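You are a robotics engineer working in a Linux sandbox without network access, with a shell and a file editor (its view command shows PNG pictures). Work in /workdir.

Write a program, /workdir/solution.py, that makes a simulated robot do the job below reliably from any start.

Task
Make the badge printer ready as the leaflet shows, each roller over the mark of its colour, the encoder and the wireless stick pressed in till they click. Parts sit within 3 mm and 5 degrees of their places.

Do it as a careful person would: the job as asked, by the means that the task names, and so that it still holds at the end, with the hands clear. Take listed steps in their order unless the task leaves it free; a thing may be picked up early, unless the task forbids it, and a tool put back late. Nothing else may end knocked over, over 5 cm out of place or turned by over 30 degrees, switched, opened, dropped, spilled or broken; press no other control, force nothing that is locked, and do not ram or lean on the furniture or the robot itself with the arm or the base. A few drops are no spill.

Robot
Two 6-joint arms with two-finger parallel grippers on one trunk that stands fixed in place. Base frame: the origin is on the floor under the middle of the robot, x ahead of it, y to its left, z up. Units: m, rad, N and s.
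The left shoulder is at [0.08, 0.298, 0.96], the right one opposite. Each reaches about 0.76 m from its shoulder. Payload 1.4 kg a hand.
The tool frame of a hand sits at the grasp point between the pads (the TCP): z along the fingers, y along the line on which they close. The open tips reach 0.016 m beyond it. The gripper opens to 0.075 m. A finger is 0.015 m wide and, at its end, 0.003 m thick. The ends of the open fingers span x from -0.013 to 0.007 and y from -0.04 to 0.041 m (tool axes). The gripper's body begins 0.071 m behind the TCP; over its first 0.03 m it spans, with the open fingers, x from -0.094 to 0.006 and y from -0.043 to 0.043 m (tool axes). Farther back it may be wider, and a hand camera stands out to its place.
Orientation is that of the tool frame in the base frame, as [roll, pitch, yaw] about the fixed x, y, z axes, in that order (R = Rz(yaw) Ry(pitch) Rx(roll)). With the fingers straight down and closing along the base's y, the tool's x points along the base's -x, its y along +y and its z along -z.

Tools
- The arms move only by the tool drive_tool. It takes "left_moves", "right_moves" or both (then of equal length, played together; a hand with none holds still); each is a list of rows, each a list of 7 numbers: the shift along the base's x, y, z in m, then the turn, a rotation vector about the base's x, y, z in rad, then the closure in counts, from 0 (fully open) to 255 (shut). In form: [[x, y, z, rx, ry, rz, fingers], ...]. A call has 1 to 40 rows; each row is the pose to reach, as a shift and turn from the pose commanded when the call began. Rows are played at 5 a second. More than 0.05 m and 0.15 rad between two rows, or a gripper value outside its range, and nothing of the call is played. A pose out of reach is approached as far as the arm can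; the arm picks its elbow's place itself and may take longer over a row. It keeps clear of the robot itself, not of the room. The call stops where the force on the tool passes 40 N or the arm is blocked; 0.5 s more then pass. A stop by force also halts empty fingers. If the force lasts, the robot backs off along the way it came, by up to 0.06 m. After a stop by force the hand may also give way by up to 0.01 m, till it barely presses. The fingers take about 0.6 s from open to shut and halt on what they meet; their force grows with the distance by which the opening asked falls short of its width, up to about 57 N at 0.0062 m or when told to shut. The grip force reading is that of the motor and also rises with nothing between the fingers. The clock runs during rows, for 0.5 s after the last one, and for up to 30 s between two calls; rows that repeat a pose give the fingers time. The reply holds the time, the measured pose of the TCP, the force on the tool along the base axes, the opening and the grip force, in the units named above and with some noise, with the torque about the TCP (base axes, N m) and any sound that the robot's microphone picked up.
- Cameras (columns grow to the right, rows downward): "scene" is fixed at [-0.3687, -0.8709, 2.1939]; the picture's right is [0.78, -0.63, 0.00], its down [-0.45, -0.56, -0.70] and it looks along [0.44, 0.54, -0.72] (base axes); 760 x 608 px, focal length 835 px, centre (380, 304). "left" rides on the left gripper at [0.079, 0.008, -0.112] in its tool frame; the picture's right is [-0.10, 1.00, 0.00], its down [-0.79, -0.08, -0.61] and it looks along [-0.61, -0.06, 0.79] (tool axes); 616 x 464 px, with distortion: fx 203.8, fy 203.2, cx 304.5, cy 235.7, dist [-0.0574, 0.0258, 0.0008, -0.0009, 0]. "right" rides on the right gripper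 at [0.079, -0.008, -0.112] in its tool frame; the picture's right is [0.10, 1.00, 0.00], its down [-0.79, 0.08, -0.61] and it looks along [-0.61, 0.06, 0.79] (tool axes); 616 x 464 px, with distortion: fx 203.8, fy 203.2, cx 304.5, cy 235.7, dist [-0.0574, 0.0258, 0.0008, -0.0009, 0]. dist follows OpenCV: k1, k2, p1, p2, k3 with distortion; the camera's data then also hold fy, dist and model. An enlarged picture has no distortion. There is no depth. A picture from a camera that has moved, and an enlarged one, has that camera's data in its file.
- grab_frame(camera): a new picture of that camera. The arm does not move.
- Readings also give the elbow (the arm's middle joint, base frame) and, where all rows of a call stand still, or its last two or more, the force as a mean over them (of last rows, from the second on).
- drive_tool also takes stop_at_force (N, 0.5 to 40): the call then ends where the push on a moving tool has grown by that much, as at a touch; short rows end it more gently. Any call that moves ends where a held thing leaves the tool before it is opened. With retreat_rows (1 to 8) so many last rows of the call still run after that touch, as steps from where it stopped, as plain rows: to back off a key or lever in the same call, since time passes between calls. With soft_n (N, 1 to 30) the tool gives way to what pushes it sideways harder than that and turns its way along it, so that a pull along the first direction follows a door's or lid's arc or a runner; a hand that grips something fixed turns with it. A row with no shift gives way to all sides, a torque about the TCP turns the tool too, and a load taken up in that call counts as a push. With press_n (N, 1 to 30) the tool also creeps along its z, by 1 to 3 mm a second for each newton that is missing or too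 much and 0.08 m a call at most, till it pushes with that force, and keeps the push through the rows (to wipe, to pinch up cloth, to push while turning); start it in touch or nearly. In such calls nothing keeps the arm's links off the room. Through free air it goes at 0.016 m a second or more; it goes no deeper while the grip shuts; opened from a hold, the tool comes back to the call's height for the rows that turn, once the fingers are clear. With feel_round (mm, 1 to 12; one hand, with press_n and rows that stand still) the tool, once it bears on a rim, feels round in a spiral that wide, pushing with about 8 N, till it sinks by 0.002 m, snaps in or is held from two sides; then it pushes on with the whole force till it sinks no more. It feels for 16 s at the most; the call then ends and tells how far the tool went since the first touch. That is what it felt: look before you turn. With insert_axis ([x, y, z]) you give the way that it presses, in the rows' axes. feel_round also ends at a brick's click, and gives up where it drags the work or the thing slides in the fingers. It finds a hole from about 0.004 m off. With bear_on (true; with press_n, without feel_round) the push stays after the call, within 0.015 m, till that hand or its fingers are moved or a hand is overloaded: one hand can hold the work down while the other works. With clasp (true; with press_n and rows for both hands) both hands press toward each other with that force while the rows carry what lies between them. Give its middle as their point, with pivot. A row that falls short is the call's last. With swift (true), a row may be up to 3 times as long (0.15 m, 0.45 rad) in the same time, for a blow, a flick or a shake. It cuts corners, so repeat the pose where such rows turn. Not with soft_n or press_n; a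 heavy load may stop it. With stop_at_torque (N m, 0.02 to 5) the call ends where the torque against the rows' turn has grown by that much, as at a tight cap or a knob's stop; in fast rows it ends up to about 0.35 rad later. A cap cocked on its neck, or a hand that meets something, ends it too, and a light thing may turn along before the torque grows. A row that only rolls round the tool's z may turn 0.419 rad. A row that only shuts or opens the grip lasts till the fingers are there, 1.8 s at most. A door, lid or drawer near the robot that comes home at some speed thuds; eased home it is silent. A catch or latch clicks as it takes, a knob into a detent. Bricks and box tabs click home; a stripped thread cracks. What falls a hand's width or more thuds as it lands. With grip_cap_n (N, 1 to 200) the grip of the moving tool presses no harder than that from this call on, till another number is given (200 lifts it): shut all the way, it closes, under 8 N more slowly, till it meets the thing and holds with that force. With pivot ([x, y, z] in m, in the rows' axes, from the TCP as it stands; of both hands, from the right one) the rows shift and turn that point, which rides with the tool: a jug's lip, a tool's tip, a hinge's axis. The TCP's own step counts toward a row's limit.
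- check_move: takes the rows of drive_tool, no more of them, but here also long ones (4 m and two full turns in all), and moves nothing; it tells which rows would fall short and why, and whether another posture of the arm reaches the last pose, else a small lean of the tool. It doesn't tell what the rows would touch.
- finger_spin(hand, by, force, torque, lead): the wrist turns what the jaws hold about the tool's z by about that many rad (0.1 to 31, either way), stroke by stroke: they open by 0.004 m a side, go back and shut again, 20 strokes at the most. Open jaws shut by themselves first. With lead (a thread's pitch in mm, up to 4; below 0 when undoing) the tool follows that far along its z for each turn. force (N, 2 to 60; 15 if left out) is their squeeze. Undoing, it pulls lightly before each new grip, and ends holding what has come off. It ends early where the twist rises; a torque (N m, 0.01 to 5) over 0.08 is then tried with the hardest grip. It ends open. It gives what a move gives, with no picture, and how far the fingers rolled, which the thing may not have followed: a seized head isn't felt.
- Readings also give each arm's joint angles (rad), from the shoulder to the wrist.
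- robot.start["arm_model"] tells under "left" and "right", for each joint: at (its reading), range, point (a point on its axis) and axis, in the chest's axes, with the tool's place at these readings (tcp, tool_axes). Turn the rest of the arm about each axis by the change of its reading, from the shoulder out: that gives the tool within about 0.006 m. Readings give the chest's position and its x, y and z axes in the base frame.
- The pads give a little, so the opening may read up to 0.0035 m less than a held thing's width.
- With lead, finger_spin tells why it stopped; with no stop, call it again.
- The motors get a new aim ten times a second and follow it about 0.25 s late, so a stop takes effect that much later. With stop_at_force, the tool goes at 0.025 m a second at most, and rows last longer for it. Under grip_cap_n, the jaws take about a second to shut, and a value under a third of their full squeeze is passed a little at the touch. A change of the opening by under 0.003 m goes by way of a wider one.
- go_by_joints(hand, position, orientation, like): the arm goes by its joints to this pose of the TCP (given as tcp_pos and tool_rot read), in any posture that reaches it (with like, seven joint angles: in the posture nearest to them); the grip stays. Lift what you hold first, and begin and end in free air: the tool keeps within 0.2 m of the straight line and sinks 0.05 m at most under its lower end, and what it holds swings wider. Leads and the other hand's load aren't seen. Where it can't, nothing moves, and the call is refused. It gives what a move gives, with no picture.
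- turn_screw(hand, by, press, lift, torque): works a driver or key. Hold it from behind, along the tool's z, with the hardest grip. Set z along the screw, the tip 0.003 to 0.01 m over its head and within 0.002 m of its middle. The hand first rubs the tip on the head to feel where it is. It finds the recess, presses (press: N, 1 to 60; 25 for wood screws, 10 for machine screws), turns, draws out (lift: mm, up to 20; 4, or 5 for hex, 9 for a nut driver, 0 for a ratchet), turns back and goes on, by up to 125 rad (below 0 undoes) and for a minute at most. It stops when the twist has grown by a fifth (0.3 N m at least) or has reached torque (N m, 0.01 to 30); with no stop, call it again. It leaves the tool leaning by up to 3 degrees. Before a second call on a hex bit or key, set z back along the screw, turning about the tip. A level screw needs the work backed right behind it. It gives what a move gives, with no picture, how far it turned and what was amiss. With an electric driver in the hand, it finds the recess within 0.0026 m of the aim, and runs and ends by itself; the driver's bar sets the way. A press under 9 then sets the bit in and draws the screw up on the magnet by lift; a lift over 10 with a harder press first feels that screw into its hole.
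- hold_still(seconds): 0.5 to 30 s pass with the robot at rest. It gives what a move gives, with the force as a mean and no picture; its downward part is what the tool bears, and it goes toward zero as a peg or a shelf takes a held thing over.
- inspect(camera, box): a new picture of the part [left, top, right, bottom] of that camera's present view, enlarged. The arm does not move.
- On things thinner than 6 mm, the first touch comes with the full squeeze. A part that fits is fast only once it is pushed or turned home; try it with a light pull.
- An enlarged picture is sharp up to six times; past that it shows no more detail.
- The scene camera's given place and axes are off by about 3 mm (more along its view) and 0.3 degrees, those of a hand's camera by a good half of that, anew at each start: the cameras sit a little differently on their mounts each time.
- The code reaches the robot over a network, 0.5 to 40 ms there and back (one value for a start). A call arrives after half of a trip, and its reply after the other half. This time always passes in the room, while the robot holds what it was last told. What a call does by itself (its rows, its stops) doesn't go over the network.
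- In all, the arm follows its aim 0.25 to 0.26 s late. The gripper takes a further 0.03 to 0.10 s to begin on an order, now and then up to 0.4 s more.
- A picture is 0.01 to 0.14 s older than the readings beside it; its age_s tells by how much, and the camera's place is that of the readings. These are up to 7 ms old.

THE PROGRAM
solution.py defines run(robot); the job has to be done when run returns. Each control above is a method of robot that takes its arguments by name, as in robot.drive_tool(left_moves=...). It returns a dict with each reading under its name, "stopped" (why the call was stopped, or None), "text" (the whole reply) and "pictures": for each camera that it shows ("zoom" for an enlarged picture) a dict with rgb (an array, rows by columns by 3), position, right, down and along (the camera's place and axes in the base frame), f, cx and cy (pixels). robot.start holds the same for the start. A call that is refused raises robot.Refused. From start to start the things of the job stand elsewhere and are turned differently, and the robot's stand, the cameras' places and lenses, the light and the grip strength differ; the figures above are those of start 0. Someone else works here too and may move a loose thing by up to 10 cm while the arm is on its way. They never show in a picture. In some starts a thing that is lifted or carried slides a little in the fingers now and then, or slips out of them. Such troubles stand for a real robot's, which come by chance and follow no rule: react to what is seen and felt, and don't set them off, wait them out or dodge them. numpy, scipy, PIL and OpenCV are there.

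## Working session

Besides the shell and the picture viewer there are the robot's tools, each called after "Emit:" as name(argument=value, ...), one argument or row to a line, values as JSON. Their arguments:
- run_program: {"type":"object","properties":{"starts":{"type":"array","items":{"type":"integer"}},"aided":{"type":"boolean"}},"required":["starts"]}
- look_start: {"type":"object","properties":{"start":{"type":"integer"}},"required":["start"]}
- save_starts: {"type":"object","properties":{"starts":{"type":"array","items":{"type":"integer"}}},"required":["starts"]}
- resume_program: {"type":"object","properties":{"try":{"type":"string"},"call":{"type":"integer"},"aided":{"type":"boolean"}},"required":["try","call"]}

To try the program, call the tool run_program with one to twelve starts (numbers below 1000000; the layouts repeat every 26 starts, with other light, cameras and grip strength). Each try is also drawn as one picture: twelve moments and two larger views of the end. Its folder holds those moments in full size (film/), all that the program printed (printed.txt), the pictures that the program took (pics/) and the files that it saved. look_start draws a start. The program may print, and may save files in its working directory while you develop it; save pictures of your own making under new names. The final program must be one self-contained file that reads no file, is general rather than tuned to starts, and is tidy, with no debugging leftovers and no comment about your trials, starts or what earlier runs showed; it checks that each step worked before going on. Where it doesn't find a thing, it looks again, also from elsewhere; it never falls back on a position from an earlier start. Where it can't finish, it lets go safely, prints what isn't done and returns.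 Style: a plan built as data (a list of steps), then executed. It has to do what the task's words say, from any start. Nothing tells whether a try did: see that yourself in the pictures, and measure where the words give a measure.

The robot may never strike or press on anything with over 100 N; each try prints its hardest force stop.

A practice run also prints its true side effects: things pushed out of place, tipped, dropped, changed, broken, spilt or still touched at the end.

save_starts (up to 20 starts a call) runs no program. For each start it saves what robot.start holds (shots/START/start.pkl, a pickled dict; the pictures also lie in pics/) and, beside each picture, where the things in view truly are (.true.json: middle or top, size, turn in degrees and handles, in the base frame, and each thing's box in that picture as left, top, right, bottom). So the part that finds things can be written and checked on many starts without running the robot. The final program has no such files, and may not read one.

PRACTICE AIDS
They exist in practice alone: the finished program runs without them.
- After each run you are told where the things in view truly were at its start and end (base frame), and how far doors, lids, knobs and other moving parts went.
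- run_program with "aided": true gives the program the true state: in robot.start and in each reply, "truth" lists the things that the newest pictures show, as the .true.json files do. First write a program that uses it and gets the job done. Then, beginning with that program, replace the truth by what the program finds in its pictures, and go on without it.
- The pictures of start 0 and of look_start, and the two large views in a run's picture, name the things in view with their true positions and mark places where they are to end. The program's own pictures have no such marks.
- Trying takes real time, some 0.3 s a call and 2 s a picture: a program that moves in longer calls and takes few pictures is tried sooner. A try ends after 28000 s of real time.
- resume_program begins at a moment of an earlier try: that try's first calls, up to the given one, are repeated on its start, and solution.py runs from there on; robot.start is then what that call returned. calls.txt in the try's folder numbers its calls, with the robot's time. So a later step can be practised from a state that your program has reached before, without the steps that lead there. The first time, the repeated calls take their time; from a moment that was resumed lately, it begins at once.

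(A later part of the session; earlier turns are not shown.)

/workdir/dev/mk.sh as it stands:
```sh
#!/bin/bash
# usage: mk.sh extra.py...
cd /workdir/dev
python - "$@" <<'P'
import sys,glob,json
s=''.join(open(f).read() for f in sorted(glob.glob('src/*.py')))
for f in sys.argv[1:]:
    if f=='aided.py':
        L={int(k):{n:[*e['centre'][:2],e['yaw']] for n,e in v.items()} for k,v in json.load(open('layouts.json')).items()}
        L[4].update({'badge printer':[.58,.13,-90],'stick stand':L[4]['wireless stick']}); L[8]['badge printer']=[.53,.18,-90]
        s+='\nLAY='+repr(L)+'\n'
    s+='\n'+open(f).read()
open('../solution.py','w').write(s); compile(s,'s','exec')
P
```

View /workdir/runs/054_start116/film.png

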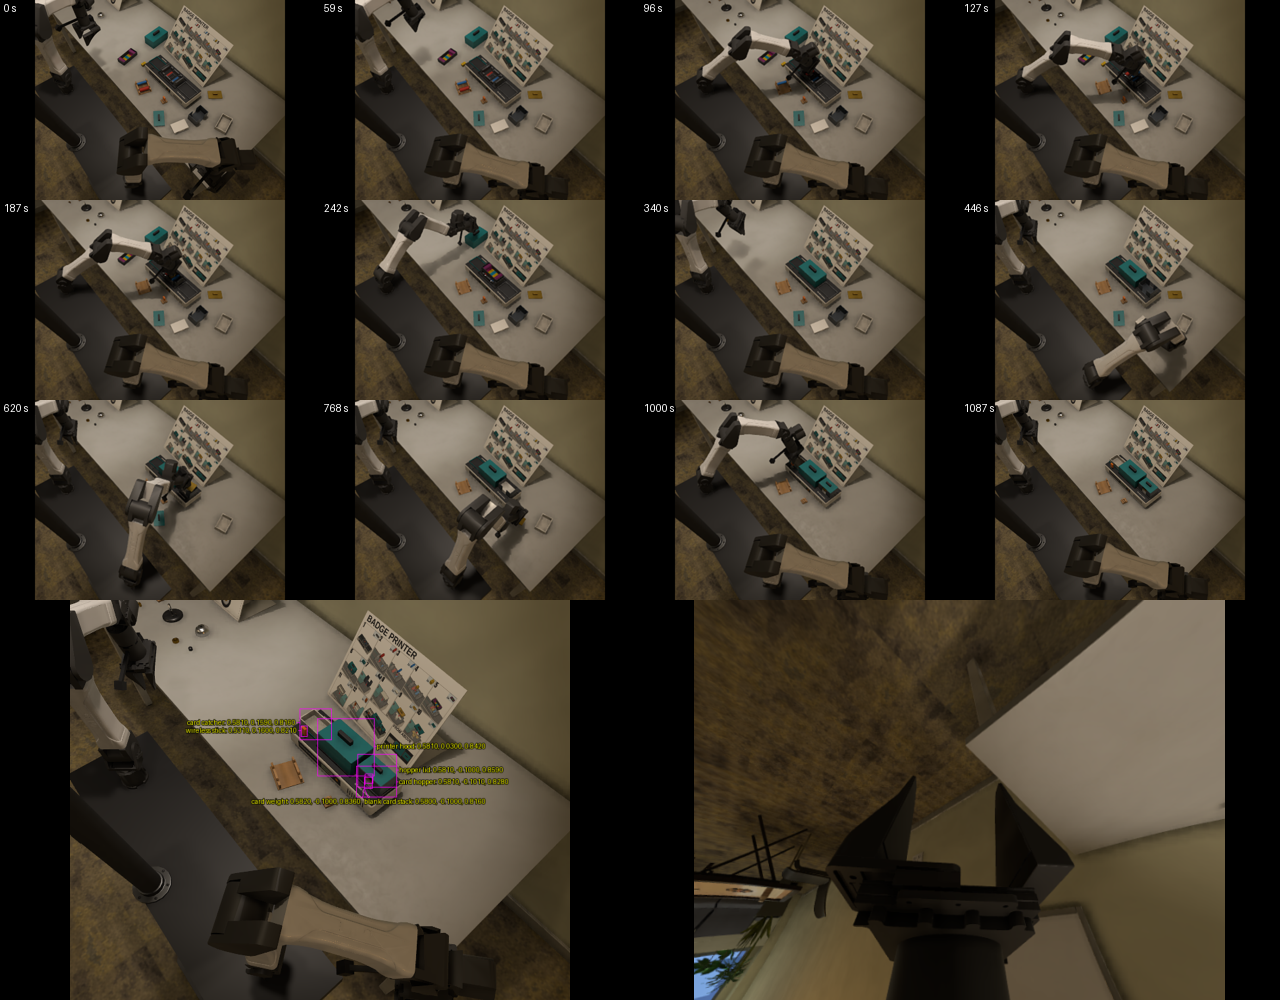

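```bash
cd /workdir/dev; cat src/c_vision.py src/f_shove.py
```

```text
# ---------------------------------------------------------------- fitting shapes to pictures

def tint(colours):
    """The hue and saturation of colours, whatever their brightness."""
    logs = np.log(colours + np.float32(6))
    return logs - logs.mean(-1, keepdims=True)


PAINT_TINTS = np.nan_to_num(tint(PAINT_RGB * 110))


def likeness(tints, paints, lenience=1.0):
    """How well tints suit paints, from 0 to 1; gloss and shade may weaken a tint."""
    wanted = PAINT_TINTS[paints]
    size = norm(wanted, axis=-1)
    share = np.clip(np.sum(tints * wanted, -1) / (size ** 2 + 1e-6), 0.5, 1.25)
    return 1 / (1 + (norm(tints - share[..., None] * wanted, axis=-1) / (0.26 + 0.1 * size) / lenience) ** 4)


def table_tint(rgb):
    """The commonest tint in the brighter half of a picture."""
    colours = cv2.blur(rgb, (5, 5))[::6, ::6].reshape(-1, 3).astype(np.float32)
    tints = tint(colours[colours.sum(1) >= np.median(colours.sum(1))])
    best = np.median(tints, 0)
    for width in (0.1, 0.05, 0.03):
        best = np.average(tints, 0, np.exp(-0.5 * np.sum((tints - best) ** 2, 1) / width ** 2) + 1e-9)
    return best


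class View:
    """A picture without distortion, the pose of its camera, and the tint that grey has in it."""

    def __init__(self, picture, pose=None, grey=None):
        self.rgb = picture["rgb"]
        self.grey = table_tint(self.rgb) if grey is None else grey
        self.f = picture["f"]
        self.centre = np.array([picture["cx"], picture["cy"]]) - 0.5
        self.size = np.array(self.rgb.shape[1::-1])
        self.pose = camera_pose(picture) if pose is None else pose
        self.soft = cv2.GaussianBlur(self.rgb.astype(np.float32), (0, 0), 0.6)

    def project(self, points):
        """Pixels and depths of points."""
        local = (points - self.pose[:3, 3]) @ self.pose[:3, :3]
        depth = local[..., 2]
        return self.f * local[..., :2] / np.maximum(depth, 1e-4)[..., None] + self.centre, depth

    def rays(self, pixels):
        return unit(np.c_[(pixels - self.centre) / self.f, np.ones(len(pixels))]) @ self.pose[:3, :3].T

    def holds(self, pixels, margin=0):
        return np.all((pixels > margin) & (pixels < self.size - 1 - margin), -1)

    def sample(self, pixels):
        grid = pixels.reshape(len(pixels), -1, 2).astype(np.float32)
        colours = cv2.remap(self.soft, grid, None, cv2.INTER_LINEAR, borderMode=cv2.BORDER_REPLICATE)
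        return colours.reshape(pixels.shape[:-1] + (3,))


def camera_pose(picture):
    u, _, v = np.linalg.svd(np.array([picture["right"], picture["down"], picture["along"]]).T)
    return frame(picture["position"], u @ v)


class Strokes:
    """The short pieces of a shape's edges that a view should show."""

    def __init__(self, view, shape, pose, others=(), length=14.0, most=700):
        self.view = view
        eye = view.pose[:3, 3]
        e = shape.edges
        a, b = carry(pose, e[:, :3]), carry(pose, e[:, 3:6])
        n1, n2 = e[:, 6:9] @ pose[:3, :3].T, e[:, 9:12] @ pose[:3, :3].T
        facing1, facing2 = np.sum(n1 * (eye - a), 1) > 0, np.sum(n2 * (eye - a), 1) > 0
        contour = facing1 != facing2
        (pa, da), (pb, db) = view.project(a), view.project(b)
        keep = contour | (facing1 & facing2 & (e[:, 12] == 0) & (e[:, 13] < 0.7 * MM))
        keep &= (np.minimum(da, db) > 0.02) & (view.holds(pa) | view.holds(pb))
        keep &= norm(pb - pa, axis=1) > 1.5
        keep = np.flatnonzero(keep)
        pixels = norm(pb - pa, axis=1)[keep]
        length = max(length, pixels.sum() / (2 * most))
        counts = np.maximum(np.round(pixels / length), 1).astype(int)
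        index = np.repeat(keep, counts)
        parts = np.repeat(counts, counts)
        share = (np.arange(len(index)) - np.repeat(np.cumsum(counts) - counts, counts) + 0.5) / parts
        points = a[index] + share[:, None] * (b - a)[index]
        tangent = unit((pb - pa)[index])
        normal = np.c_[-tangent[:, 1], tangent[:, 0]]
        at = view.project(points)[0]
        rays = view.rays(np.r_[at, at + 0.4 * normal, at - 0.4 * normal])
        distance, face, paint = (x.reshape((3, len(at)) + x.shape[1:])
                                 for x in cast([(shape, pose), *others], eye, rays))
        own = norm(points - eye, axis=1)
        slack = 0.3 * MM + 4 * own / view.f
        seam = (paint[1] == paint[2]) & (np.sum(face[1] * face[2], 1) > 0.93)
        seam &= np.abs(np.minimum(distance[1], 9) - np.minimum(distance[2], 9)) < slack
        shown = (distance[0] > own - 0.3 * MM) & ~seam & view.holds(at, 3)

        sides = n1[index] + n2[index]
        outward = unit(np.cross((b - a)[index], points - eye))
        outward *= np.sign(np.sum(outward * sides, 1))[:, None]
        rounding = np.where(contour[index, None], outward - sides, unit(sides) - sides)
        points = points + rounding * (e[index, 13] * (e[index, 12] == 0))[:, None]
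        shade = 0.55 + 0.45 * np.clip(face[..., 2], 0, 1)
        colour = PAINT_RGB[paint] * shade[..., None]
        step = np.nan_to_num((colour[1] - colour[2]) / (colour[1] + colour[2]).mean(1, keepdims=True))

        self.points, self.tangent, self.normal = points[shown], tangent[shown], normal[shown]
        self.step = step[shown]
        self.paints, self.known = paint[1:, shown], np.isfinite(distance[1:, shown])
        self.length = (norm(pb - pa, axis=1)[index] / parts)[shown]
        self.weight = np.clip(self.length / length, 0.2, 1.0)
        self.at, depth = view.project(self.points)
        # How each stroke moves in the picture for a nudge of the shape in its own axes.
        rows = np.zeros((len(depth), 2, 3))
        rows[:, 0, 0] = rows[:, 1, 1] = view.f
        rows[:, :, 2] = view.centre - self.at
        rows = rows / depth[:, None, None] @ view.pose[:3, :3].T @ pose[:3, :3]
        local = carry(inv(pose), self.points)
        self.flow = np.concatenate([rows, np.cross(local[:, None], rows)], 2)
        self.slopes = np.einsum("nk,nkj->nj", self.normal, self.flow)

    def edges(self, reach, keep=5):
        """Offsets and strengths (0 to 1) of the best edges across each stroke."""
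        if not len(self.at):
            return np.zeros((2, 0, keep))
        across = np.arange(-reach - 2, reach + 3)
        along = np.linspace(-0.42, 0.42, 7) * self.length[:, None]
        grid = (self.at[:, None, None] + across[None, :, None, None] * self.normal[:, None, None]
                + along[:, None, :, None] * self.tangent[:, None, None])
        profile = self.view.sample(grid).mean(2)
        change = profile[:, 2:] - profile[:, :-2]
        size = norm(change, axis=2) + 1e-6
        left, middle, right = size[:, :-2], size[:, 1:-1], size[:, 2:]
        peak = (middle > left) & (middle >= right)
        place = across[2:-2] + 0.5 * (left - right) / np.minimum(left - 2 * middle + right, -1e-6)
        contrast = middle / (profile[:, 2:-2].mean(2) + 25)
        agreement = np.einsum("nkc,nc->nk", change[:, 1:-1], unit(self.step)) / middle
        trust = np.clip(norm(self.step, axis=1) / 0.5, 0, 0.92)[:, None]
        strength = peak * contrast ** 2 / (contrast ** 2 + 0.07 ** 2)
        strength *= 1 - trust + trust * np.clip((agreement - 0.1) / 0.65, 0, 1)
        tints = np.pad(tint(profile) - self.view.grey, ((0, 0), (1, 1), (0, 0)), "edge")
        for side, paints, known in zip((tints[:, 6:], tints[:, :-6]), self.paints, self.known):
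            strength[known] *= 0.15 + 0.85 * likeness(side[known], paints[known, None])
        best = np.argsort(-strength, 1)[:, :keep]
        return np.take_along_axis(np.where(peak, place, 0), best, 1), np.take_along_axis(strength, best, 1)


DOUBTFUL, FAIR, SURE = 0.33, 0.45, 0.55


class Fit:
    """A fitted pose, what the pictures tell about it, and the share of edges that were seen."""

    def __init__(self, pose, information=None, quality=0.0, count=0.0):
        self.pose, self.quality, self.count = pose, quality, count
        self.information = np.zeros((6, 6)) if information is None else information
        self.merit = quality * count / (count + 3)


def settle(steps, slopes, weight, places, strengths, mean, precision, widths):
    """Improves several guesses of a nudge at once, pulling strokes onto the nearest edges."""
    for width in widths:
        miss = places - (steps @ slopes.T)[:, :, None]
        likely = strengths * np.exp(-0.5 * (miss / width) ** 2)
        total = likely.sum(2) + 0.12
        pull = weight / total / max(width, 0.8) ** 2
        share = likely.sum(2) * pull
        information = np.einsum("hn,ni,nj->hij", share, slopes, slopes, optimize=True)
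        push = ((likely * places).sum(2) * pull) @ slopes + 4 * precision @ mean
        steps = np.linalg.solve(information + 4 * precision, push[..., None])[..., 0]
    away = steps - mean
    score = np.log(total / 0.12) @ weight - 2 * np.einsum("hi,ij,hj->h", away, precision, away)
    return steps, score, information, np.minimum(likely.sum(2), 1)


def align(views, shape, prior, covariance, others=(), start=None, rounds=3, guesses=1500):
    """Fits a shape to the edges in some views, from a prior pose with its covariance."""
    random = np.random.default_rng(0)
    covariance = covariance + spread(0.01, 0.002)
    precision = inv(covariance)
    root = np.linalg.cholesky(covariance)
    fit = Fit(prior if start is None else start)
    for left in range(rounds - 1, -1, -1):
        strokes = [Strokes(view, shape, fit.pose, others) for view in views]
        slopes = np.concatenate([s.slopes for s in strokes])
        weight = np.concatenate([s.weight for s in strokes])
        if len(slopes) < 6:
            return Fit(fit.pose)
        scale = (0.12, 0.4, 1.0)[min(left, 2)]
        scatter = scale * np.percentile(norm(slopes @ root, axis=1), 75)
        reach = int(np.clip(3 * scatter + 3, 4, 45))
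        places, strengths = np.concatenate([s.edges(reach, 4 + reach // 8) for s in strokes], 1)
        steps = np.zeros((1, 6))
        width = np.clip(scatter / 3, 1.2, 5.0)
        if left and scatter > 1.0:
            bins = np.arange(-reach, reach + 1)
            table = (strengths[:, None] * np.exp(-0.5 * ((places[:, None] - bins[:, None]) / width) ** 2)).max(2)
            tried = random.normal(size=(guesses, 6)) @ root.T * scale
            cells = np.clip(np.round(tried @ slopes.T).astype(int) + reach, 0, 2 * reach)
            order = np.argsort(-table[np.arange(len(slopes)), cells] @ weight)
            steps = np.r_[steps, tried[order[:15]]]
        widths = np.r_[np.geomspace(width, 0.8, 6), 0.8]
        steps, score, information, seen = settle(
            steps, slopes, weight, places, strengths, offset(fit.pose, prior), precision, widths)
        best = score.argmax()
        fit = Fit(fit.pose @ nudge(steps[best]), information[best] / 4,
                  seen[best] @ weight / weight.sum(), seen[best] @ weight)
    return fit


def align_widely(views, shape, prior, covariance, others):
    """Like align, for a doubt so wide that it takes several starts."""
    starts = np.random.default_rng(0).multivariate_normal(np.zeros(6), covariance, 14)
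    return max((align(views, shape, prior, covariance, others, start=prior @ nudge(start), rounds=4) for start in starts),
               key=lambda fit: fit.merit)


# ---------------------------------------------------------------- shoving what no grasp reaches

STAND_OFF, INSET, FRICTION, DRAG = 0.008, 0.0065, 0.35, 4.0
EASY, HARD, FAR, SAFE_BEND = 3.5, 12.0, 0.67, 25 * DEG
# Up to the first lean the pads touch a part's top; beyond it the smooth backs of the fingers do, which often skid.
DRAG_LEANS = np.radians([44.5, 71])
FINGER_EDGES = np.array([(np.interp(z, FINGER[:, 0], FINGER[:, k]), side * np.interp(z, FINGER[:, 0], FINGER[:, 4]), z)
                         for z in range(-30, 17, 2) for k in (1, 2) for side in (1, -1)]) * MM
LEANINGS = np.array([hand_rotation(*np.radians(angles))
                     for angles in product(range(-45, 46, 15), range(0, 71, 2), (-113, -95, -65, -30, 0, 30, 65, 95, 113))])


def can_take(part, pose, grasps, arms, obstacles, bound, bend=SAFE_BEND):
    """Whether a part can be taken at a pose for less than some cost, and with the elbow bent by some angle."""
    for arm in arms:
        station = Station(arm, part, grasps, pose, obstacles, True)
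        costs = np.where(arm.joints_for(station.tools)[:, 2] > bend, grasps.costs + station.costs, np.inf)
        order = np.argsort(costs)[:np.sum(costs < bound)]
        for chosen in np.split(order, (20, 200)):
            station.examine(chosen)
            if np.any(grasps.costs[chosen] + station.costs[chosen] < bound):
                return True
    return False


def footprint(part):
    """The half widths of a part as it lies."""
    return carry(part.stance(), part.shape.corners).max(0) * (1, 1, 0)


class Shove:
    """A straight stroke of the shut fingers, whose tips press on a part's top or reach down its side.

    It is given in level axes and kept in the part's own."""

    def __init__(self, part, point, way, depth=0.0, risk=0.0):
        stance, start = part.stance(), -unit(way) * STAND_OFF if depth else UP * 0.003
        poses, lever = [np.eye(4)], point * (1, 1, 0)
        hindrance = norm(footprint(part)) * (1 if depth else 1 + 0.12 * DRAG / part.weight)
        for _ in range(6):
            step = way @ poses[-1][:3, :3] / 6
            twist = np.cross(lever, step) / (lever @ lever + hindrance ** 2)
            poses.append(poses[-1] @ nudge(np.r_[step - np.cross(twist, lever), twist]))
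        self.point, self.way, self.start = carry(inv(stance), point), way @ stance[:3, :3], start @ stance[:3, :3]
        self.poses, self.depth, self.risk = inv(stance) @ poses @ stance, depth, risk

    @classmethod
    def of(cls, part):
        """Drags that do not tip a part, and pushes where its sides are high enough."""
        def height(point):
            return max(1 - cast([(part.shape, part.stance())], point + UP, -UP[None])[0][0], 0)

        half, axes, found = footprint(part), np.eye(3), []
        points = [axes[half.argmax()] * share * half.max() for share in (0.4, -0.4)]
        points += [(half - INSET) * (x, y, 0) for x, y in product((0, 1, -1), repeat=2)]
        for point, way in product(points, spin(2, np.arange(12) * np.pi / 6)[:, :3, 0]):
            bearing = point * DRAG / (DRAG + part.weight) + 1.6 * FRICTION * height(point) * way
            if height(point) and np.all(np.abs(bearing)[:2] < half[:2]):
                risk = np.sum((0.006 / (half - np.abs(point))[:2]) ** 3)
                found += [cls(part, point + UP * height(point), length * way, 0.0, risk) for length in (0.03, 0.07)]
        for axis, side, share in product((0, 1), (1, -1), (0, 0.7, -0.7)):
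            point = axes[axis] * side * half[axis] + axes[1 - axis] * share * half[1 - axis]
            top = height(point * 0.98)
            if top > 0.015:
                found.append(cls(part, point + UP * 0.008, -side * axes[axis] * min(1.5 * half.max(), 0.04), top - 0.008))
        return found

    def best_tool(self, part, pose, arms, obstacles, lean):
        """The cost, the arm and the pose of its tool, in the part's axes, that suit the stroke best."""
        at, before, way = carry(pose, self.point), pose[:3, :3] @ self.start, pose[:3, :3] @ self.way
        leanings, options = LEANINGS if self.depth else LEANINGS[-LEANINGS[:, 2, 2] > np.cos(lean)], []
        for arm in arms:
            outward = at - arm.shoulder[:3, 3]
            tools = np.tile(np.eye(4), (len(leanings), 1, 1))
            tools[:, :3, :3] = turn(UP * np.arctan2(outward[1], outward[0])) @ leanings
            points = carry_each(tools, FINGER_EDGES)
            lowest = points[..., 2].min(1)
            heights = points[..., 2] - lowest[:, None]
            lead = np.where(heights < self.depth, points @ unit(way), -1) if self.depth else -heights
            touching = lead > lead.max(1)[:, None] - MM
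            tools[:, :3, 3] = at - np.c_[np.sum(points * touching[..., None], 1)[:, :2] / touching.sum(1)[:, None], lowest]
            costs = np.maximum(*(awkwardness(arm, frame(shift) @ tools, LIFT) for shift in (before, way)))
            level = heights[:, FINGER_EDGES[:, 2] < -0.009].min(1) < 0.006
            costs[tools[:, :3, 2] @ unit(way) < -0.3 if self.depth else level] = np.inf
            shares = np.ones(len(tools))
            for shift, own in ((before, [(part.shape, pose)]), (way, []), (way / 2, []), (0 * way, [])):
                fair = np.isfinite(costs) & (shares > 0.1)
                if fair.any():
                    joints = arm.joints_for(frame(shift) @ tools[fair])
                    shares[fair] = np.minimum(shares[fair], arm.room(joints, 0, obstacles + own))
            costs = np.where(shares > 0.1, costs + np.maximum(shares, 0.1) ** -2 - 1, np.inf)
            options.append((costs.min(), arm, inv(pose) @ tools[costs.argmin()]))
        return min(options, key=lambda option: option[0])


def plan_shove(part, arms, things, ground, later, lean):
    """The first of the fewest and surest shoves that leave a part easy to take among the obstacles of a later time."""
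    def strokes(poses, goals):
        turns = np.arcsin(np.minimum(np.abs((poses[:, :3, :3] @ stance[0, :3]) @ (goals[:, :3, :3] @ stance[1, :3]).T), 1))
        return np.hypot(norm(poses[:, None, :3, 3] - goals[:, :3, 3], axis=-1) / 0.04, turns / 0.25).min(1)

    def easy(pose):
        return can_take(part, pose, grasps, arms, later, EASY)

    if np.abs(part.pose[2, :3]).max() < 0.99 or part.bottom(part.pose) > TABLE + 0.004:
        return None
    stance, grasps, shoves = part.stance(), Grasps.of(part), Shove.of(part)
    spots = free_spots(part, things, ground, [stance])
    spots = spots[spots[:, :3, :3] @ stance[0, :3] @ part.pose[:3, :3] @ stance[0, :3] > -0.01]
    goals = np.array(list(islice(filter(easy, spots[np.argsort(strokes(spots, part.pose[None]))[:800]]), 25)))
    if not len(goals) or not shoves:
        return None
    obstacles = [(thing.shape, thing.pose) for thing in things if thing is not part]
    paths, queue, steps, seen = np.array([shove.poses for shove in shoves]), [], [], set()

    def enqueue(rank, *step):
        heappush(queue, (rank, len(steps)))
        steps.append(step)

    def branch(pose, cost, first):
        ends = pose @ paths[:, -1]
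        shares = freedom(part, (pose @ paths).reshape(-1, 4, 4), things, ground, 0.4).reshape(len(paths), -1)
        free = shares[:, 2:].min(1) >= max(shares[0, 0] - 0.1, -0.5)
        beyond = np.clip(distances(ends, arms) - FAR, 0, None) / 0.03
        for k, rest in zip(np.flatnonzero(free), strokes(ends[free], goals)):
            spent = cost + 1 + beyond[k] + shoves[k].risk + (0 if shoves[k].depth else 0.5 * part.skids)
            enqueue(spent + 2 * rest, spent, pose, shoves[k], first, False)

    branch(part.pose, 0, None)
    for _ in range(4000):
        if not queue:
            break
        rank, number = heappop(queue)
        cost, pose, shove, first, tried = steps[number]
        end = pose @ shove.poses[-1]
        cell = tuple(np.round(np.r_[end[:2, 3] / 0.015, heading(end @ inv(stance)) / 0.12]))
        if cell in seen:
            continue
        if not tried:
            effort, arm, tool = shove.best_tool(part, pose, arms, obstacles, lean)
            if np.isfinite(effort):
                enqueue(rank + effort / 4, cost + effort / 4, pose, shove, first or (shove, arm, tool), True)
        elif easy(end):
            return first
        else:
            seen.add(cell)
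            branch(end, cost, first)
    return None
```

```bash
cd /workdir/dev; cat src/d_things.py; ./mk.sh; awk 'length>120' ../solution.py | wc -l; awk '{print length}' ../solution.py | sort -n | tail -3; python -m pyflakes ../solution.py 2>&1 | head; grep -nE "open\(|pickle|truth|import " ../solution.py
```

```text
# ---------------------------------------------------------------- the things of the job
# All measures in mm. The printer's x points away from its front, its y to the catcher's end.
# A part has the printer's axes when it is in place; its origin is the middle of its bottom.

DECK = 62
HOPPER_Y, CATCHER_Y, ROLLER_Y, SOCKET_X = -131, 130, 26, -48
LEVEL, UPSIDE_DOWN = np.eye(4), spin(0, np.pi)
ON_END, ON_SIDE = ([spin(axis, angle) for angle in (np.pi / 2, -np.pi / 2)] for axis in (0, 1))


def tray(half_x, half_y, height, wall, floor, paint):
    return ([box(half_x, half_y, (0, floor), paint)]
            + [box(x, half_y, (0, height), paint) for x in both((half_x - wall, half_x))]
            + [box(half_x, y, (0, height), paint) for y in both((half_y - wall, half_y))])


def bearings(half_y, notch_y, foot, floor, top, paint):
    """Two walls, each with two bevelled notches for the rollers' axles."""
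    a, b, bevel = notch_y - 3.5, notch_y + 3.5, top - 4.1
    middle = [(-a, foot), (a, foot), (a, bevel), (a - 2.9, top), (2.9 - a, top), (-a, bevel)]
    end = np.array([(b, foot), (half_y, foot), (half_y, top), (b + 2.9, top), (b, bevel)])
    return [solid for x in both((30.5, 37.1)) for solid in
            [Solid(outline, 0, x, paint) for outline in (middle, end, end * (-1, 1))]
            + [box(x, y, (foot, floor), paint) for y in both((a, b))]]


def printer_solids():
    solids = [box(66, 188, (5.6, 56.7), "beige", fillet=6), box(62, 184, (56.7, DECK), "deck", fillet=1.5)]
    solids += [box(26, y, (DECK, DECK + 0.2), paint) for y, paint in zip(both((20, 32)), ("red", "blue"))]
    solids += rim(0, 0, 43.7, 73.6, 2.7, (DECK, DECK + 6.1), (1.5, 3), "black")
    solids += rim(0, 0, 15.3, 9.3, 2.1, (DECK, DECK + 7), (1.2, 2), "grey")
    solids += rim(0, HOPPER_Y, 30.5, 47, 3.2, (DECK, DECK + 9), (2, 4), "grey")
    solids += rim(0, CATCHER_Y, 30.5, 48.5, 3.1, (DECK, DECK + 7), (2, 4), "teal")
    solids += rim(SOCKET_X, CATCHER_Y, 2.6, 6.4, 3, (DECK, DECK + 9), (1, 1), "steel")
    solids += bearings(46, ROLLER_Y, DECK, DECK + 10, DECK + 23, "grey")
    lips = (DECK, DECK + 38)
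    for side, y in zip((1, -1), both((56, 68.7))):
        solids += [box(29.4, y, (DECK, DECK + 27), "grey"), Solid(lip(65.4, 3.3, lips, (2.2, 5), side), 0, span(32.7), "grey")]
        solids += [Solid(lip(29.4, 3.3, lips, (2.2, 5), s), 1, y, "grey") for s in (1, -1)]
    solids += [box((-66.2, -66), (-60, 140), (16.8, 46.3), "black"), box((-66.35, -66), (-24, 29), (22.5, 41), "olive")]
    return solids + [box((-66.2, -66), (-93.9 - 9 * k, -90.1 - 9 * k), (19.7, 43.7), "black") for k in range(8)]


def roller_solids(radius, paint):
    return [rod(0, (0, 0), radius, 28, paint), rod(0, (0, 0), 3, 38, "steel", 8)]


def cassette_solids():
    ribbon = [((-9.5, 9.5), "cyan")] + [(y, "yellow") for y in both((9.5, 28.5))] + [(y, "pink") for y in both((28.5, 36))]
    return (tray(29, 65, 28, 2.5, 1.5, "black") + [box(25.2, y, (1.5, 2), paint) for y, paint in ribbon]
            + [rod(0, (y, 15), 12, 26.5, "purple") for y in (48, -48)])


def hopper_solids():
    return ([box(30, 46.4, (0, 3), "slate")] + [box(30, y, (0, 52), "slate") for y in both((44.4, 46.4))]
            + [box(x, y, (0, 52), "slate") for x in both((28, 30)) for y in both((15.3, 46.4))])


def holds(axis, width, xs, ys, zs, cost=0.0, slews=(), banks=()):
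    """Places where the pads may meet a part, closing along one of its axes; the first cost least.

    At need the pads may be off its faces by some degrees, about the upright (slew) or the level (bank)."""
    skews = list(product(*([0] + [side * angle for angle in angles for side in (1, -1)] for angles in (slews, banks))))[1:]
    return [(np.array([x, y, z]) * MM, axis, width * MM, cost + 0.15 * ((xs.index(x) + 1) // 2 + (ys.index(y) + 1) // 2 + zs.index(z)), skews)
            for x in xs for y in ys for z in zs]


def face(half_x, half_y, z, *paints, y=0):
    """A level rectangle by which a thing can be spotted, and the thing's stance."""
    return np.array([0, y, z]) * MM, np.array([half_x, half_y]) * MM, paints, np.eye(4)


def flank(shape, paints, stance):
    """The face that the pieces of some paints turn upward in some stance."""
    corners = carry(stance, np.concatenate([s.corners for s in shape.solids if PAINT_NAMES[s.paint] in paints]))
    low, high = corners.min(0), corners.max(0)
    return np.r_[(low + high)[:2] / 2, high[2]], (high - low)[:2] / 2, paints, stance


class Thing:
    """Something in the room, the parts that it holds and, once it has been seen, its pose and that sighting's merit."""

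    def __init__(self, name, solids, faces, load=(), bulk=None):
        self.name, self.shape, self.faces = name, Shape(solids), faces
        self.block = Shape([box(*zip(self.shape.low / MM, self.shape.high / MM), "table")])
        self.outline, self.bulk = self.block.edges[:, :3], bulk or self.block
        about = self.bulk.edges[:, :3] - self.bulk.middle
        self.core = self.bulk.middle + np.r_[about * (1, 1, 0.4), about * 0.4]
        # The flanks of a round thing fade into its shadow, so that fewer of its edges show.
        self.crispness = 0.7 if solids[0].smooth else 1.0
        self.load = {part: frame(np.array(place) * MM) for part, place in load}
        self.berths, self.pose, self.merit, self.fell_at, self.absences = dict(self.load), None, 0.0, None, []

    def loaded(self):
        """The shape and the faces of the thing together with what it holds."""
        places = {part: place if part.pose is None else inv(self.pose) @ part.pose for part, place in self.load.items()}
        solids = [solid.moved(place) for part, place in places.items() for solid in part.shape.solids]
        faces = [(carry(place, centre), *rest) for part, place in places.items() for centre, *rest in part.faces]
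        return Shape(self.shape.solids + solids) if solids else self.shape, self.faces + faces

    def credit(self, pose):
        """The weight of a sighting at a pose, which is less where the thing has been missed before."""
        return 0.75 ** sum(norm(place - pose[:3, 3]) < 0.015 for place in self.absences)

    def confirmed(self):
        """Whether the thing has been seen well at the very place where it was missed."""
        credit = self.credit(self.pose)
        return credit < 1 and self.merit >= SURE * credit

    def correct(self, step):
        if self.pose is not None:
            self.pose = self.pose @ nudge(step)


class Part(Thing):
    """A thing to be fitted to another, and its weight (N).

    It meets its guides at some height over its seat, which catch it from some distance,
    it may be let go at some heights and leaning outward by some degrees, it may take some force to click,
    it may be stood on end or tumble, and a ring may tell its top from its sides."""

    def __init__(self, name, solids, top, weight, base, place, guide, catch, grips,
                 drops=(0, 3), leans=(0,), click=0, stances=(LEVEL,), tumbles=False, ringed=False):
        super().__init__(name, solids, [top])
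        self.weight, self.base, self.place = weight, base, frame(np.array(place) * MM)
        self.guide, self.catch, self.drops = guide * MM, catch * MM, np.array(drops) * MM
        self.leans, self.stances = spin(1, -np.radians(leans)), list(stances)
        self.holds, self.click, self.tumbles = grips, click, tumbles
        self.misses = self.shoves = self.skids = self.refusals = 0
        self.handled, self.bad_holds = False, []
        self.ring_signs = np.zeros(4) if ringed else None

    def seat(self):
        return self.base.pose @ self.place

    def bottom(self, pose):
        return carry(pose, self.shape.corners)[:, 2].min()

    def stance(self):
        """The part's pose in level axes that have their origin under its middle."""
        rotation = max((LEVEL, *ON_END, *ON_SIDE, UPSIDE_DOWN), key=lambda side: side[2, :3] @ self.pose[2, :3])
        stance = rotation @ frame(-self.shape.middle)
        return shifted(stance, -UP * self.bottom(stance))

    def fall(self):
        """From now on the part may lie on other things or, unless it is flat or round, on its side."""
        if self.fell_at is None and self.tumbles:
            sides = [ON_END[0], ON_SIDE[0]]
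            self.faces = self.faces + [flank(self.shape, self.faces[0][2], stance) for stance in sides]
            sides += [] if self.ring_signs is None else [ON_END[1], UPSIDE_DOWN]
            self.stances += [side for side in sides if not any(side is stance for stance in self.stances)]
        self.fell_at = self.pose[:3, 3]


def make_parts(printer):
    knob, wall = dict(slews=(10, 20, 30, 40), banks=(10,)), dict(cost=0.5, slews=(10, 20, 30), banks=(10, 20, 30))
    hopper = Part("hopper", hopper_solids(), face(30, 46.4, 52, "slate"), 0.8, printer, (0, HOPPER_Y, DECK), 9, 2.2,
                  holds(0, 60, (0,), (31, -31), (38,), cost=0.3)
                  + holds(1, 2, (0, 15, -15), (45.4, -45.4), (40,), cost=0.5)
                  + holds(1, 31.1, (27, -27), (30.85, -30.85), (40,), cost=1.5, slews=(10, 20)), tumbles=True)
    return [
        Part("feed roller", roller_solids(11, "red"), face(28, 11, 0, "red"),
             0.3, printer, (0, ROLLER_Y, DECK + 13), 13, 2.4,
             holds(1, 22, (0, 8, -8), (0,), (2, 3.5)) + holds(0, 56, (0,), (0, 4, -4), (10, 11.5), cost=1.5)),
        Part("cleaning roller", roller_solids(8, "blue"), face(28, 8, 0, "blue"),
             0.2, printer, (0, -ROLLER_Y, DECK + 13), 13, 2.4,
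             holds(1, 16, (0, 8, -8), (0,), (1.5, 3)) + holds(0, 56, (0,), (0, 4, -4), (9.5, 11), cost=1.5)),
        Part("encoder", [box(15, 9, (0, 20), "yellow")], face(15, 9, 20, "yellow"), 0.1, printer, (0, 0, DECK), 7, 1.3,
             holds(1, 18, (0,), (0,), (17, 19), **knob) + holds(0, 30, (0,), (0,), (17, 19), **knob)
             + holds(1, 18, (0,), (0,), (10, 4), cost=1.5) + holds(0, 30, (0,), (0,), (10, 4), cost=1.5)
             + holds(2, 20, (2, -2), (0,), (10,), cost=1.5),
             click=10, tumbles=True, ringed=True),
        Part("ribbon cassette", cassette_solids(), face(29, 65, 28, "purple", "yellow", "cyan"),
             0.8, printer, (0, 0, DECK + 27), 11, 2.2,
             holds(0, 58, (0,), (0, 20, -20, 38, -38), (17,))
             + holds(1, 29, (0, 12, -12), (50.5, -50.5), (17,), cost=1.0)),
        Part("hood", [box(43, 73, (0, 62), "teal"), box(7, 28, (59, 80), "black", fillet=3)], face(43, 73, 62, "teal"),
             1.6, printer, (0, 0, DECK), 38, 2.2,
             holds(1, 56, (0,), (0,), (72,)) + holds(0, 14, (0,), (0, 12, -12, 20, -20), (72,), **knob)),
        hopper,
        Part("card stack", [box(27, 43, (0, 20), "white")], face(27, 43, 20, "white"), 1.2, hopper, (0, 0, 3), 49, 1.1,
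             holds(0, 54, (0,), (0, 8, -8, 18, -18, 30, -30), (15.5, 18), slews=(9, 18), banks=(10,))
             + holds(2, 20, (12, -12), (0, 20, -20), (10,), cost=1.0) + holds(2, 20, (20, -20), (0, 5, -5), (10,), cost=1.0),
             drops=(24, 30, 36, 42), leans=(0, 5), stances=[LEVEL, *ON_END, *ON_SIDE], tumbles=True),
        Part("card weight", [box(26, 41, (0, 8), "gold"), box(5, 14, (6, 20), "gold", fillet=1.5)], face(26, 41, 8, "gold"),
             2.9, hopper, (0, 0, 23), 29, 1.8,
             holds(1, 28, (0,), (0,), (17.5,), **knob) + holds(0, 10, (0,), (0,), (17.5,), **knob), drops=(0, 6, 12)),
        Part("hopper lid", [box(27.5, 43.9, (0, 6), "teal"), box(30, 46.4, (6, 8.5), "teal"),
                            box(5, 18, (6.5, 23), "black", fillet=2)], face(30, 46.4, 8.5, "teal"),
             0.5, hopper, (0, 0, 46), 6, 1.1, holds(1, 36, (0,), (0,), (18,), **knob) + holds(0, 10, (0,), (0,), (18,), **knob)),
        Part("catcher", tray(30, 48, 28, 2.6, 2.5, "beige"), face(30, 48, 28, "beige"),
             0.4, printer, (0, CATCHER_Y, DECK), 7, 2.2,
             holds(0, 60, (0,), (0, 18, -18, 34, -34), (19,))
             + holds(1, 2.6, (0, 15, -15), (46.7, -46.7), (19, 25), **wall)
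             + holds(0, 2.6, (28.7, -28.7), (0, 18, -18, 32, -32), (19, 25), **wall)),
        Part("wireless stick", [box(4.5, 9, (9, 38), "orange", fillet=2), box(2.25, 6, (0, 9), "steel")],
             face(4.5, 9, 38, "orange"), 0.1, printer, (SOCKET_X, CATCHER_Y, DECK), 9, 1.3,
             holds(1, 18, (0,), (0,), (28, 33)) + holds(0, 9, (0,), (0,), (28, 33))
             + holds(1, 18, (5, -5), (0,), (28, 33), cost=1.5) + holds(2, 38, (2, -2), (0,), (19,), cost=2.0),
             click=17, stances=ON_END, tumbles=True),
    ]


def make_holders(parts):
    return [
        Thing("roller rest", [box(42, 46, (0, 4), "wood")] + bearings(44, 24, 4, 14, 24, "wood"), [face(42, 46, 4, "wood")],
              [(parts["feed roller"], (0, -24, 17)), (parts["cleaning roller"], (0, 24, 17))]),
        Thing("stick stand", [box(16.5, 14.3, (0, 10), "wood", fillet=1)] + rim(0, 0, 2.6, 6.4, 5.1, (10, 18.5), (2, 2), "wood"),
              [face(16.5, 14.3, 10, "wood")], [(parts["wireless stick"], (0, 0, 10))]),
    ]


def make_printer():
    return Thing("printer", printer_solids(), [face(26, 6, DECK, "red", y=ROLLER_Y), face(26, 6, DECK, "blue", y=-ROLLER_Y)],
                 bulk=Shape([box(66, 188, (0, DECK), "beige")]))


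def make_leaflet():
    return Thing("leaflet", [Solid([(-96, 0), (-92, 0), (60, 263), (56, 265)], 1, span(210), "white")], [])
53
137
137
142
python3.13: No module named pyflakes
8:from contextlib import suppress
9:from copy import copy
10:from functools import lru_cache
11:from heapq import heappop, heappush
12:from itertools import islice, product, takewhile
14:import cv2
15:import numpy as np
16:from numpy.linalg import inv, norm
```

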